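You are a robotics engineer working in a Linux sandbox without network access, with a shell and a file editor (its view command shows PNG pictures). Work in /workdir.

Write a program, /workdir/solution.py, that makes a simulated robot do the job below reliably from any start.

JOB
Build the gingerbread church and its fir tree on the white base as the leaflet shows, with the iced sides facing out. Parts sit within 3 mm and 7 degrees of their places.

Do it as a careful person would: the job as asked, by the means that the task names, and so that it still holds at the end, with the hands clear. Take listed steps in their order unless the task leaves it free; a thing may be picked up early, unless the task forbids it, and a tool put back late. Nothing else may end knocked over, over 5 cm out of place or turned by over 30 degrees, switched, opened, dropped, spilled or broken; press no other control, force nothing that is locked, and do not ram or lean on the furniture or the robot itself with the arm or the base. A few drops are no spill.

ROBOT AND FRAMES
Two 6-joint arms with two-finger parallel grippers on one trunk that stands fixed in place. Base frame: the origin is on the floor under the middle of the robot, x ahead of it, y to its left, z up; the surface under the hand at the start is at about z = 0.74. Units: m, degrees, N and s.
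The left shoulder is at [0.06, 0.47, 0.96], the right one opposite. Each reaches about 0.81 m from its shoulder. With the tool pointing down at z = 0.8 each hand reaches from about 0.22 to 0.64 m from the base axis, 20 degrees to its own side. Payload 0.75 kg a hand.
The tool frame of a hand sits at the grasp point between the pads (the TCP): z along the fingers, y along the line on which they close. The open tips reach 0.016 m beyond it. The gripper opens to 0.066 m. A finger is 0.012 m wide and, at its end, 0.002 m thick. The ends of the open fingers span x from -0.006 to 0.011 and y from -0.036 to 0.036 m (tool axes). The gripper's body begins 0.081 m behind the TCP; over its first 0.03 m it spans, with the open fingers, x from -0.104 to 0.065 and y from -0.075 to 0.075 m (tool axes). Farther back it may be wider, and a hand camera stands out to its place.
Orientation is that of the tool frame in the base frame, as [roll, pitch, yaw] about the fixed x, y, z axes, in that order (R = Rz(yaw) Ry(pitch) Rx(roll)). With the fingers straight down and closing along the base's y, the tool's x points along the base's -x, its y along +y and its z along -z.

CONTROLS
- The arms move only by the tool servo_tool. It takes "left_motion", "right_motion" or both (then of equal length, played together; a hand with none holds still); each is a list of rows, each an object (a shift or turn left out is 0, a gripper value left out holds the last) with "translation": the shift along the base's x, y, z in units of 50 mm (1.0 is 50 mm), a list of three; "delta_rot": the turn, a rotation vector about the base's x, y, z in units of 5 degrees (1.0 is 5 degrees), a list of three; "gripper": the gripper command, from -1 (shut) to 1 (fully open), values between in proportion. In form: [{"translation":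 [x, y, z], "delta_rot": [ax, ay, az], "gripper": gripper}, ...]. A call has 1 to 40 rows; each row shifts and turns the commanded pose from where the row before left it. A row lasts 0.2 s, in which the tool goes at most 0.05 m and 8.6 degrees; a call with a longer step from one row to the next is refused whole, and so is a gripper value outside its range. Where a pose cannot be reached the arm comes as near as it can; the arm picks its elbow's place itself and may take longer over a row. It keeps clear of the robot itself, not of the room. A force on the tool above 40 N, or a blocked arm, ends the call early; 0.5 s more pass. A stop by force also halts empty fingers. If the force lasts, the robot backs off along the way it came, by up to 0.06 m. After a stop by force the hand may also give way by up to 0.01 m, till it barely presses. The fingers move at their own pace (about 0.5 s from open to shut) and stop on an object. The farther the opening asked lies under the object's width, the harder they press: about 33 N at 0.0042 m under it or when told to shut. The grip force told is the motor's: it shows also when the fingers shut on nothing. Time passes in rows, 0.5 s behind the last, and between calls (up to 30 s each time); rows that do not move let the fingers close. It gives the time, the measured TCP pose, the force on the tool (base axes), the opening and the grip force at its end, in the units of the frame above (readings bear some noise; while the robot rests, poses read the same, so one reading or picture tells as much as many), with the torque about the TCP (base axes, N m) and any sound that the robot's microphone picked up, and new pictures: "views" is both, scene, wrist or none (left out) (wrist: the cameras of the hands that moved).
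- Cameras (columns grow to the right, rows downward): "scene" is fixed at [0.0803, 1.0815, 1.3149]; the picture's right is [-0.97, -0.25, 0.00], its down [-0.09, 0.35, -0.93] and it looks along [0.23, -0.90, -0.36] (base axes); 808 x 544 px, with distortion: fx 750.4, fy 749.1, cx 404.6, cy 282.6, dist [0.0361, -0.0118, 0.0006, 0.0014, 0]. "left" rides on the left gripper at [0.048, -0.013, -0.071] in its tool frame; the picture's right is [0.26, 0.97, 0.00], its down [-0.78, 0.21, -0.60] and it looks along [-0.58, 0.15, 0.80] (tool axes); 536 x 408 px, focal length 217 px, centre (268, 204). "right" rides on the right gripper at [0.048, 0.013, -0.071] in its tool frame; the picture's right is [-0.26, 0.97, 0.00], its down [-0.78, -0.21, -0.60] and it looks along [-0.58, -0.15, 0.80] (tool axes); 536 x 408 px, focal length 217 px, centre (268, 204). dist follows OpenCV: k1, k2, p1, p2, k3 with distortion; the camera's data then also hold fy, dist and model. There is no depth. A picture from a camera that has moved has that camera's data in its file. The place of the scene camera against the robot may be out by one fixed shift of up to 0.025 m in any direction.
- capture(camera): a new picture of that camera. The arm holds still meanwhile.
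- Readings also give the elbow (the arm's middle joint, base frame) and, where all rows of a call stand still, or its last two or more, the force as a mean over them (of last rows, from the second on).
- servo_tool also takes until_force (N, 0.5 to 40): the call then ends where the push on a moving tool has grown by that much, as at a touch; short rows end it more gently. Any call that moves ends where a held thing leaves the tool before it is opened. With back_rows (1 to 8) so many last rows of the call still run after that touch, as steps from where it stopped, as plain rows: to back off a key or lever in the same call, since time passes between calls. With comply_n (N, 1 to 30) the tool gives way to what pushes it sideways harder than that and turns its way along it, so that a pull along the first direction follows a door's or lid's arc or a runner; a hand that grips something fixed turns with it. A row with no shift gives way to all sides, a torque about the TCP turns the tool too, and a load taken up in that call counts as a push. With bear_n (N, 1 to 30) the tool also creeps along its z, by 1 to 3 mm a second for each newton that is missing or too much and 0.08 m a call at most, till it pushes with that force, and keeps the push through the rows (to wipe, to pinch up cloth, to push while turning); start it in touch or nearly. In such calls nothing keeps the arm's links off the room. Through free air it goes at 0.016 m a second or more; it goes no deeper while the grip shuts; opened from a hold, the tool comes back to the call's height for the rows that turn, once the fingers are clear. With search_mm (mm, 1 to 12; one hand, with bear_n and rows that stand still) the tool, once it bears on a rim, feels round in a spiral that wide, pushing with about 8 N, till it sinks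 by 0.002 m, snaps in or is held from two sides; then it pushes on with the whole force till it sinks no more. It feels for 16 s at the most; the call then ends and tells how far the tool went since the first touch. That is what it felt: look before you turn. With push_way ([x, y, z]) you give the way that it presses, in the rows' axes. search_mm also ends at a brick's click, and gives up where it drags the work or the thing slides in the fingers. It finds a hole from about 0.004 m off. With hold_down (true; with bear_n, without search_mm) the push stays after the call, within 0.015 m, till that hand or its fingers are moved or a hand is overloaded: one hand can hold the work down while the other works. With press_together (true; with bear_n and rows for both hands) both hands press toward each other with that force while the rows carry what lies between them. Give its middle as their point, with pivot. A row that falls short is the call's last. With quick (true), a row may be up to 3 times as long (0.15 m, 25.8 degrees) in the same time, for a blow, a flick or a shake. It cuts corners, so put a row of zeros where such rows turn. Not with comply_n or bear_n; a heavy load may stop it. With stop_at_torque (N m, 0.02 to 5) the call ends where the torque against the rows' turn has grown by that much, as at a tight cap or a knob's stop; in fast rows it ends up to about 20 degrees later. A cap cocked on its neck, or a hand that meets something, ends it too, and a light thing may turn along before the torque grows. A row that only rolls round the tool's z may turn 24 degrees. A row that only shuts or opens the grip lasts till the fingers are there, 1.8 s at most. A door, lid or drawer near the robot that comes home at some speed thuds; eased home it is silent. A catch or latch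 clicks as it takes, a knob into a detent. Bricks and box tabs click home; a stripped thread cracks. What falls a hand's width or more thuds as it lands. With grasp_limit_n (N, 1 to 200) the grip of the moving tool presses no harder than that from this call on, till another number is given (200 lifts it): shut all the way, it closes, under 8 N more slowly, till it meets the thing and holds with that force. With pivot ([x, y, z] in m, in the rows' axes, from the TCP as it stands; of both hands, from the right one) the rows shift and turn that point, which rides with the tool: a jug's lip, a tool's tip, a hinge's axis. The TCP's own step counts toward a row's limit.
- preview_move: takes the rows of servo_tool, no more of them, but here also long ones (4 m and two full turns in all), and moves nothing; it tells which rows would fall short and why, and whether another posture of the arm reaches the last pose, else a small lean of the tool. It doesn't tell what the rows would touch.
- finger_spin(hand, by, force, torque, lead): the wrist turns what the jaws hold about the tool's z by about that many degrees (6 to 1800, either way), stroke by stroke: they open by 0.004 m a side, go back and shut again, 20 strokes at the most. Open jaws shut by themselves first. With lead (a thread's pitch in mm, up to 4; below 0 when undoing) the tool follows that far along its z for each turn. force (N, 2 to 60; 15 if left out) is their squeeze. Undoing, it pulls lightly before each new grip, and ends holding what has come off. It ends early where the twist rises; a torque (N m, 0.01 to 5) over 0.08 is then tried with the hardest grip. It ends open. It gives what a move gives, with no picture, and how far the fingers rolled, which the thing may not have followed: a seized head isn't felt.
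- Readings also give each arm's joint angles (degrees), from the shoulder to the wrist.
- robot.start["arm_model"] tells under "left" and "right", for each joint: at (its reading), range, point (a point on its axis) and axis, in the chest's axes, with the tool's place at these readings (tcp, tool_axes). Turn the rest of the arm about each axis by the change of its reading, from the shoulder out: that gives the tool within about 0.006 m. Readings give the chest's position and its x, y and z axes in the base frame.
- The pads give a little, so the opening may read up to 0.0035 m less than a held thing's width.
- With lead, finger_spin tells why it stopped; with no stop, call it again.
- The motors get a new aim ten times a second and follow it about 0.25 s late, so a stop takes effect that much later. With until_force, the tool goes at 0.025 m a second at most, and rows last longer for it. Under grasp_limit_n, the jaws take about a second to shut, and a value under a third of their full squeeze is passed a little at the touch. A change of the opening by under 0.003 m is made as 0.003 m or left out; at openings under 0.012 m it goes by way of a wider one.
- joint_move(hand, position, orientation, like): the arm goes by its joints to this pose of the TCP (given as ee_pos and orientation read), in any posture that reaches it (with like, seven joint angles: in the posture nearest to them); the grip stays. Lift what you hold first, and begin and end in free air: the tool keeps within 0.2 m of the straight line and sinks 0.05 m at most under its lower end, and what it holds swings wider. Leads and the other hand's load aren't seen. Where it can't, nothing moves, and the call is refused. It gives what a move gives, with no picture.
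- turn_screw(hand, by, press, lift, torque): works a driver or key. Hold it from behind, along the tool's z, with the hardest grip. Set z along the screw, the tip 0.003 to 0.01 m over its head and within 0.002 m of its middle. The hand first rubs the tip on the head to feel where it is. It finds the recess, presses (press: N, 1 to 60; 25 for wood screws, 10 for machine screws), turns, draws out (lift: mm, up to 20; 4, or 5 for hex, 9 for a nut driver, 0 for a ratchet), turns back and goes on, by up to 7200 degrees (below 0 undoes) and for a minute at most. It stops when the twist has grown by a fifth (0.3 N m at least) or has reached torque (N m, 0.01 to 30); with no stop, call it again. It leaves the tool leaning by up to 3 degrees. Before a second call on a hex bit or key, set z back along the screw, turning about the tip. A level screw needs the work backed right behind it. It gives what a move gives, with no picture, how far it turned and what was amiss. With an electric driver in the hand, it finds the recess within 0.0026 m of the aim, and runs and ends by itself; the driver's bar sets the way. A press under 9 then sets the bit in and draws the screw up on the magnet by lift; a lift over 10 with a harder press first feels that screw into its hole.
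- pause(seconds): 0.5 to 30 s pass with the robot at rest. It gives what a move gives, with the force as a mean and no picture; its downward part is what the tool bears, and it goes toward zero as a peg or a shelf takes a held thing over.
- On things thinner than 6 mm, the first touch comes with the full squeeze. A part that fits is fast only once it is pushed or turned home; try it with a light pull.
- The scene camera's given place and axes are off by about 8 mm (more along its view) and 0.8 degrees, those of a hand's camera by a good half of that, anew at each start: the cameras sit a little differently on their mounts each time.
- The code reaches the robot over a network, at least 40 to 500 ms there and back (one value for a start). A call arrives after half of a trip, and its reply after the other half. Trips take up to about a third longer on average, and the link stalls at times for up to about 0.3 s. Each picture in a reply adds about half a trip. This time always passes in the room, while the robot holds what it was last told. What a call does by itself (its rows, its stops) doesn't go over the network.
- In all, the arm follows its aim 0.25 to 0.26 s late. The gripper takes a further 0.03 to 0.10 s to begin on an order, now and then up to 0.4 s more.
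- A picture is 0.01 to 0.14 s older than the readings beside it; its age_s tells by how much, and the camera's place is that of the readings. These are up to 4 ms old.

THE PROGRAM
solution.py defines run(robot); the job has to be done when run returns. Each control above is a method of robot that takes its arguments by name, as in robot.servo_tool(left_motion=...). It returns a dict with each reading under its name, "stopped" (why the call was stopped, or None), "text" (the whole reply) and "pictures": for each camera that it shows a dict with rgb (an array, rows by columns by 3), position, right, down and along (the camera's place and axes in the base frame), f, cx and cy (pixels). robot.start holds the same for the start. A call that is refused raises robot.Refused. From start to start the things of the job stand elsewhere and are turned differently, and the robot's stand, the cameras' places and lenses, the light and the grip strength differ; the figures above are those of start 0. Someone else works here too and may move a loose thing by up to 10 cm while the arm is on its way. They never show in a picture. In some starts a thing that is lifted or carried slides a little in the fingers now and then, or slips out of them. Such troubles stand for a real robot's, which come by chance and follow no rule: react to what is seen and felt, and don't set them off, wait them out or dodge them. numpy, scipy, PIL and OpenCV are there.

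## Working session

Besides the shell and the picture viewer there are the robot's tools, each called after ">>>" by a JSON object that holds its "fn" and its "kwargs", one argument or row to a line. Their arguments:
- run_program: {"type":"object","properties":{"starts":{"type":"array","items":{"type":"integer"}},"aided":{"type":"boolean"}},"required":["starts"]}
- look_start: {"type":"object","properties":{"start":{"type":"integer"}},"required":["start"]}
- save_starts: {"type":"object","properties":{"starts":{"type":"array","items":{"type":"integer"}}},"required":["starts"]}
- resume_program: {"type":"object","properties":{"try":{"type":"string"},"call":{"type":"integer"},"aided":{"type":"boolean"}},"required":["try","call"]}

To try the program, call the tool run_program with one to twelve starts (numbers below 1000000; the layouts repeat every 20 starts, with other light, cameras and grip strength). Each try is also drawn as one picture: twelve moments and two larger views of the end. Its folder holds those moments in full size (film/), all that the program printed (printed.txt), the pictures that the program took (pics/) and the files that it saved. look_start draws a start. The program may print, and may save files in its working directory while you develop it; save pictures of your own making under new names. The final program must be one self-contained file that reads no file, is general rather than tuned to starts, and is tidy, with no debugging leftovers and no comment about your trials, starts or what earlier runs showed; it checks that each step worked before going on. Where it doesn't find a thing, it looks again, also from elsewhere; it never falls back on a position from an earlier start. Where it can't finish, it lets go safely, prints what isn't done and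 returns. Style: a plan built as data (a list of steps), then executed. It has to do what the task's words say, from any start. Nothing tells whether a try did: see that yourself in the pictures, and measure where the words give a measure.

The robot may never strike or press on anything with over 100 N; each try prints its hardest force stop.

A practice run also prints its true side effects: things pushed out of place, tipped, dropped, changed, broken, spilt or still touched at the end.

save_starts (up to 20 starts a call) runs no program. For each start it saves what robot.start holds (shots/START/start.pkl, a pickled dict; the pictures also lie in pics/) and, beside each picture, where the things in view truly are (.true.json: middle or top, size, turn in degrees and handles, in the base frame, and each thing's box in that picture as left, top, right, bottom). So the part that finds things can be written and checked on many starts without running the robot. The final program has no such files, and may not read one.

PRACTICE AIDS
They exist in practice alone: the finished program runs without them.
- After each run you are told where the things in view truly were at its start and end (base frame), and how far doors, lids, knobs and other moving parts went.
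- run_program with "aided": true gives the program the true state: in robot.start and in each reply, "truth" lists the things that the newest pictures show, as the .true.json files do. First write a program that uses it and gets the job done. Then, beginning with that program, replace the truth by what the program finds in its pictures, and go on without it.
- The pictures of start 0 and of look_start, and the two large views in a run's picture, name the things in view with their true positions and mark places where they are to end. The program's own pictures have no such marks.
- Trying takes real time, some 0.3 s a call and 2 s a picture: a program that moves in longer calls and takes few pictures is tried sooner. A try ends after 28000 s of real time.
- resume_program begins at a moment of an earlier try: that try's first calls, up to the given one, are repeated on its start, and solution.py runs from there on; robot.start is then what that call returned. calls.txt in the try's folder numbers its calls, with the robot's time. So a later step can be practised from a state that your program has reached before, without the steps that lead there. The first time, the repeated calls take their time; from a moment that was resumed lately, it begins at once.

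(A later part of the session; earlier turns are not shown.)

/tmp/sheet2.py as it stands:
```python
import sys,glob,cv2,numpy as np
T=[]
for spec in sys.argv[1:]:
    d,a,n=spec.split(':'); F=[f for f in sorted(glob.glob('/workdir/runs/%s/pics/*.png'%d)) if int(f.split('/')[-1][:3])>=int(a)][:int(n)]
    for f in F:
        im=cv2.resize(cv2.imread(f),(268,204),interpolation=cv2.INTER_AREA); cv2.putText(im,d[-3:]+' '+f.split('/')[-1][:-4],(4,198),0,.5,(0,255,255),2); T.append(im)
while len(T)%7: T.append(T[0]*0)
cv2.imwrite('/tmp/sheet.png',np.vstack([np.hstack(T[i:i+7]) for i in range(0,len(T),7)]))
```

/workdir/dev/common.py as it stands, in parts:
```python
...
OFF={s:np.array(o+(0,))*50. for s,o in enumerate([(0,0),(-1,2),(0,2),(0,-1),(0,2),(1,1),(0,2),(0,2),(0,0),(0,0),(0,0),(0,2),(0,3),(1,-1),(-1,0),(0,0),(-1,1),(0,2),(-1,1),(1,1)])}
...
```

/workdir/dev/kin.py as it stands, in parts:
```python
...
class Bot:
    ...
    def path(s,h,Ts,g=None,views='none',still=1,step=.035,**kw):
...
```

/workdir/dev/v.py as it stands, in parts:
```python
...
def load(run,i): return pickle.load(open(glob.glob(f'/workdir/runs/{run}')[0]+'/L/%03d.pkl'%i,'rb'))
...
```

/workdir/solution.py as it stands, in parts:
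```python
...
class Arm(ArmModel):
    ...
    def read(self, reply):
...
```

View /tmp/sheet.png

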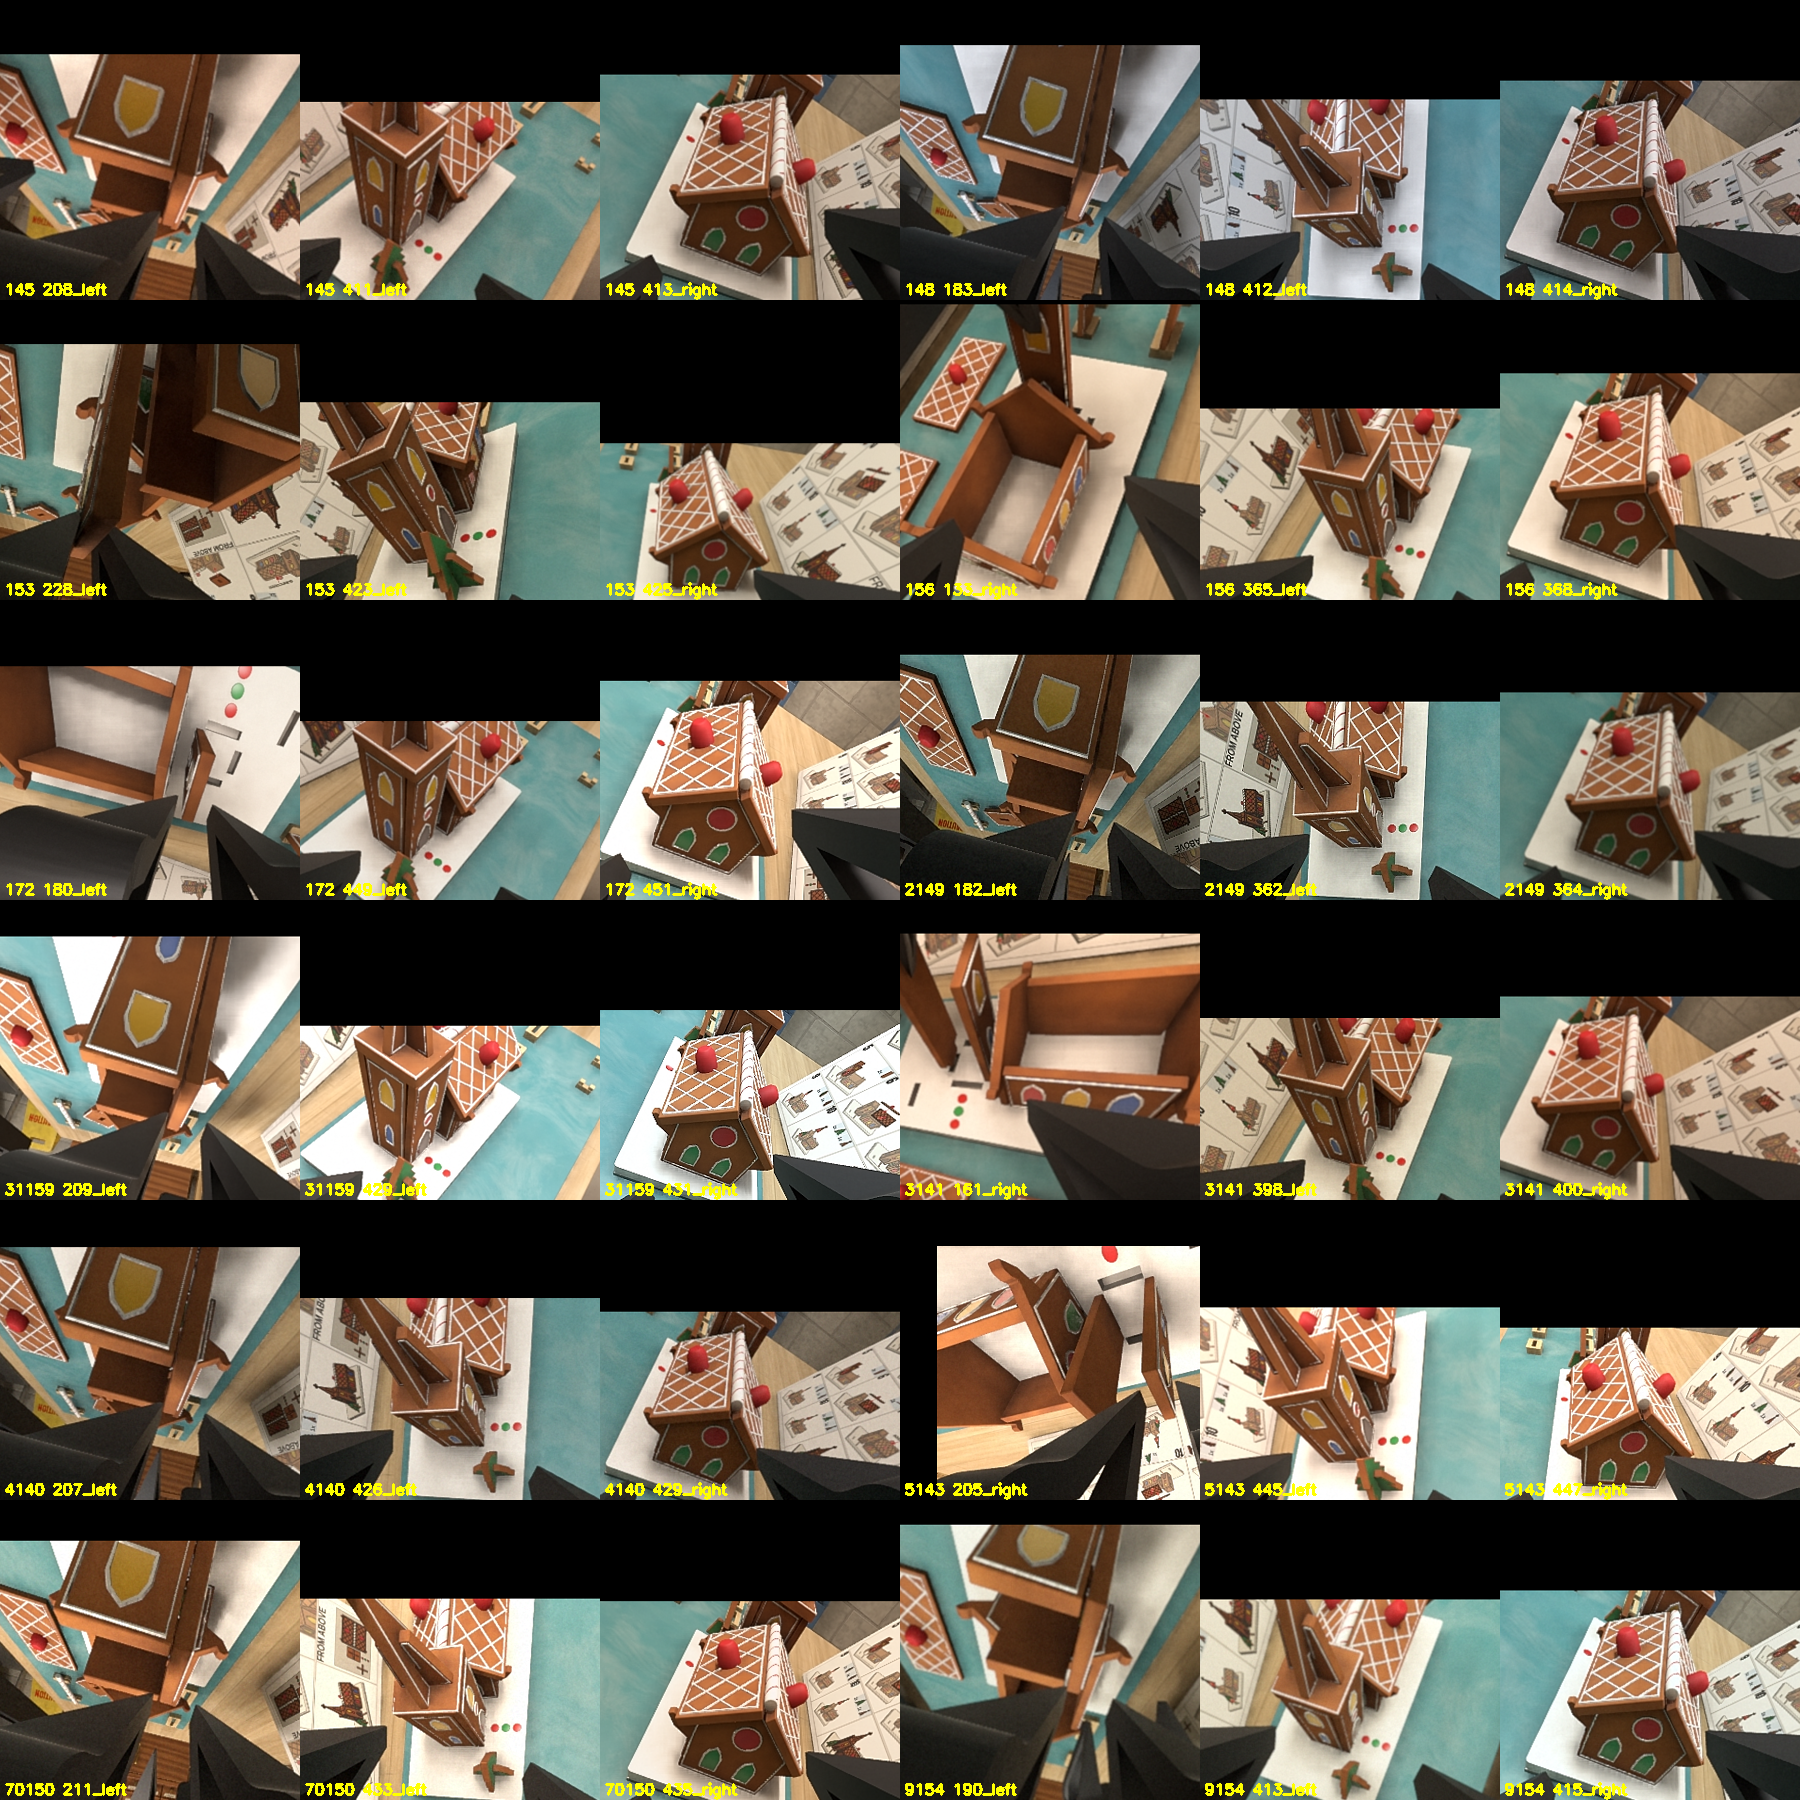

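```bash
cd /workdir && cat > /tmp/sheet4.py <<'E'
import sys,glob,cv2,json,numpy as np
sys.path[:0]=['/workdir/dev','/workdir/src']
from common import OFF
T=[]
for s in (148,153,2149,31159,4140,70150,9154):
    d='/workdir/runs/041_start%d'%s; F=sorted(f for f in glob.glob(d+'/pics/*.png') if 'scene' not in f)
    def crop(f,p,r):
        c=json.load(open(f[:-3]+'json')); v=(np.array(p)+OFF[s%20])/1000-c['position']; z=v@c['along']
        u,w=c['cx']+c['f']*(v@c['right'])/z,c['cy']+c['f']*(v@c['down'])/z; k=125/(c['f']*r/z)
        im=cv2.warpAffine(cv2.imread(f),np.array([[k,0,125-k*u],[0,k,125-k*w]]),(250,250),flags=cv2.INTER_CUBIC)
        cv2.putText(im,'%d %s'%(s,f.split('/')[-1][:-4]),(4,244),0,.5,(0,255,255),2); return im,u,w,z,v
    C=[]
    for f in F[int(.34*len(F)):int(.52*len(F))]:
        im,u,w,z,v=crop(f,(460,-60,800),.12)
        if .1<z<.26 and 90<u<446 and 20<w<220 and ('right' in f or s==153) and v[1]>-.09: C.append(im)
    T.append(np.vstack([C[int(k)] if C else np.zeros((250,250,3),np.uint8) for k in np.linspace(0,len(C)-1,6)[1:5]]))
cv2.imwrite('/tmp/sheet_a.png',np.hstack(T))
E
python /tmp/sheet4.py; awk 'NR>1{d=$2-p; if(d>12) print $1,$2,d} {p=$2}' runs/041_start9154/calls.txt | tr '\n' ';'; echo; ls runs/041_start9154/film; grep -c "no free way" runs/0[23]*/out.txt | grep -v ":0"
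```

```text
16 80.2 34;189 592.4 12.7;
00_0s.png
01_27s.png
02_93s.png
03_124s.png
04_192s.png
05_246s.png
06_359s.png
07_450s.png
08_624s.png
09_768s.png
10_1000s.png
11_1100s.png
```

View /tmp/sheet_a.png

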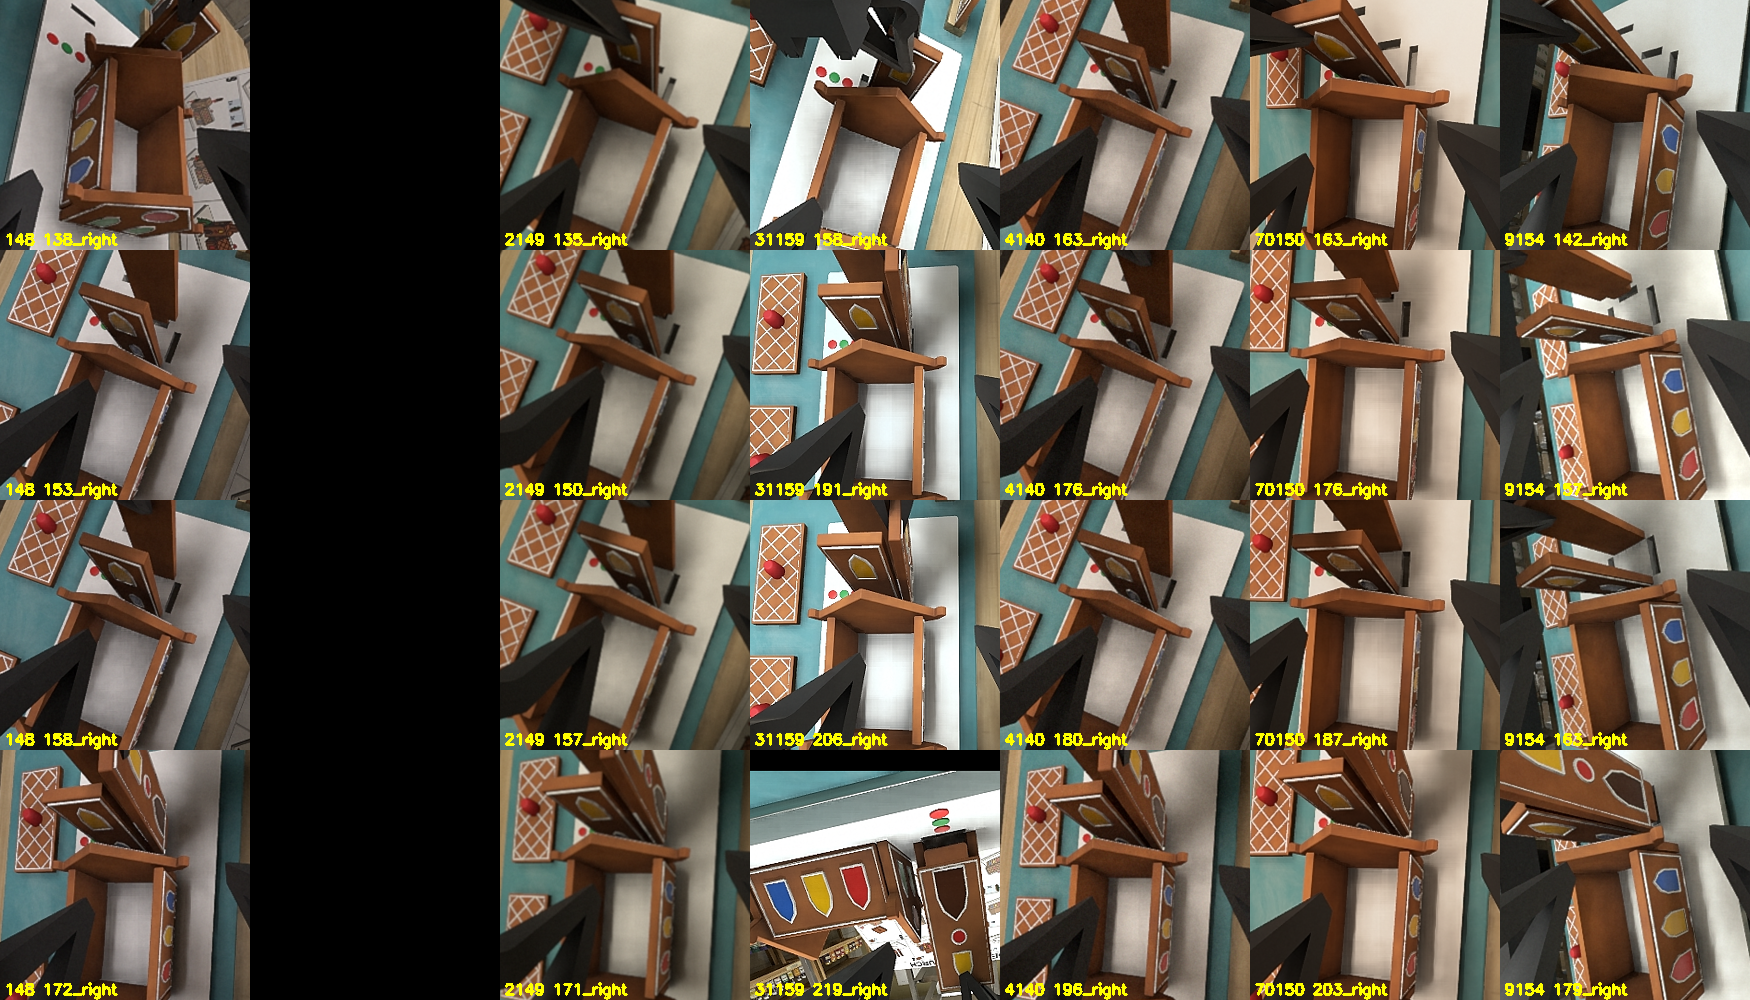

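```bash
cd /workdir && python /tmp/sheet2.py 041_start153:78:7 041_start153:128:14 041_start9154:186:21; sed -n 165,200p runs/041_start9154/calls.txt | awk '{printf "%s:%s ",$1,$2}'
```

```text
165:515.5 166:522.3 167:532.0 168:535.9 169:536.9 170:537.9 171:539.2 172:540.3 173:541.3 174:542.3 175:543.5 176:544.5 177:545.5 178:548.6 179:551.4 180:553.4 181:560.0 182:563.9 183:567.0 184:568.6 185:570.4 186:572.0 187:574.2 188:579.7 189:592.4 190:594.4 191:595.4 192:597.1 193:598.5 194:599.7 195:601.1 196:602.1 197:603.8 198:606.0 199:613.1 200:616.5 
```

View /tmp/sheet.png

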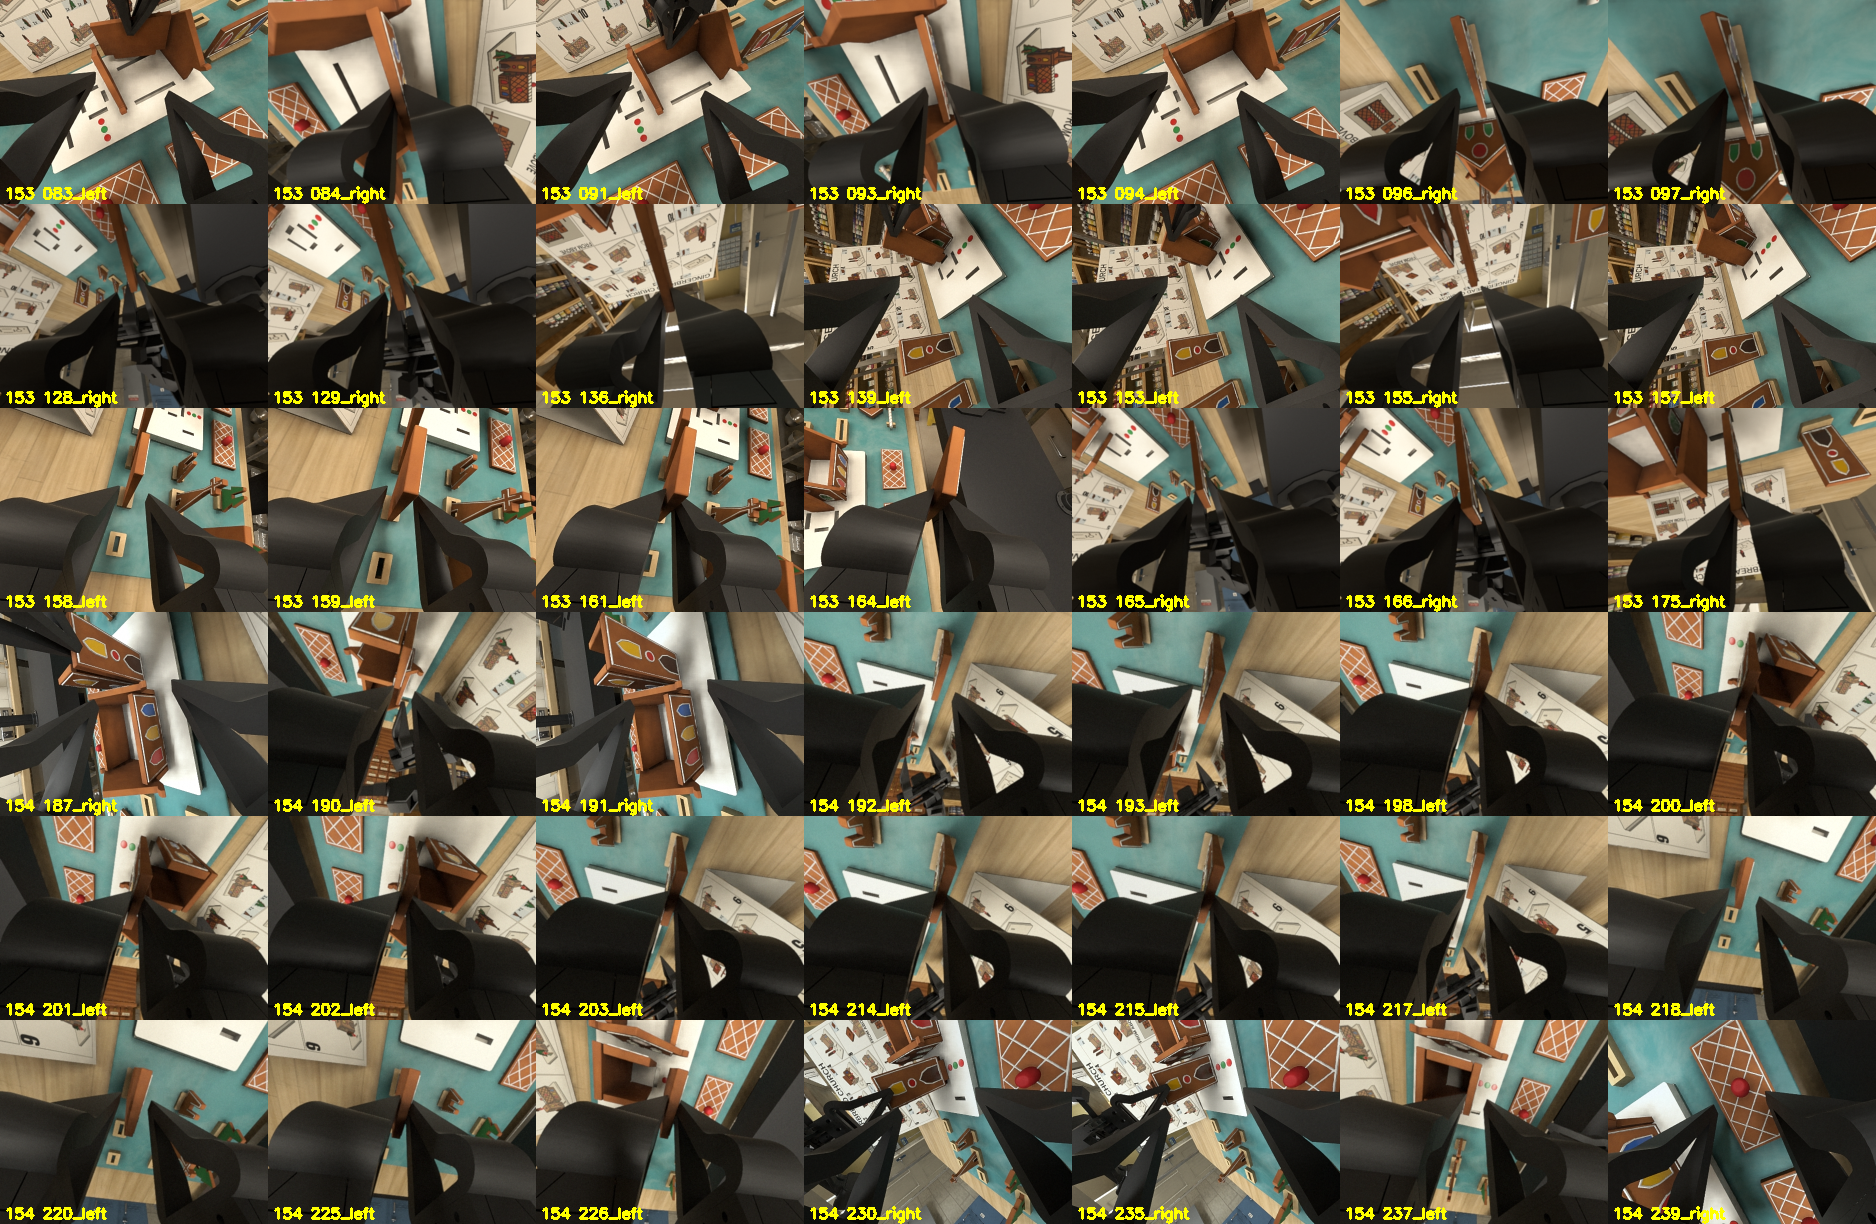

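```bash
cd /workdir && cmp solution.py runs/041_start172/solution.py && echo "same as tested"; python -c "import ast;ast.parse(open('solution.py').read());print('parses')"; grep -n "DEV\|note(\|HOOK\|open(\|pickle\|truth\|imwrite\|imread\|sys\.\|trial\|layout" solution.py; grep -n "print(" solution.py
```

```text
same as tested
parses
1696:    trial, shape = World(), guess.thing.shape
1699:            trial.add(thing.shape, None, thing.pose, spread(0.2, 0.02))
1700:    count = len(trial.things)
1701:    trial.missing.append(Thing(trial, shape, None, guess.place, spread(1, 1)))
1702:    set_out(guess._replace(thing=trial.missing[0]))
1705:        owner = Drawing(shot.view.lens.scaled(0.25), camera_of(shot), bodies(trial.things), 1).owner
1711:            camera = Frame(trial, None, camera_of(shot), play)
1713:            trial.fit(view, camera, WIDE if shape is not BASE else WIDER[:2] + WIDER)
1714:            found += sum(thing.match * thing.edges for thing in trial.things[count:])
1715:            due += sum(thing.edges for thing in trial.things[count:])
1716:            coloured += trial.things[-1].area * (trial.things[-1].alike - 0.5)
1717:    place = trial.things[count].pose @ at(0, 0, shape.raised if guess.stand else 0)
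1649:def footprint(shape, place, origin, size):
1662:        inside = np.max([footprint(own, at(0, 0, 0, yaw), -half * CELL, (2 * half + 1,) * 2)
1801:            settled |= footprint(thing.shape, thing.pose, GROUND[0, 0], cover.shape)
2135:            print(f"Mishap: {slip} at its place.")
2345:            print(f"Mishap: {trouble}.")
2358:        print(f"Stopped: {trouble}. Not in place:", ", ".join(step.shape.name for step in unfinished(world)))
```

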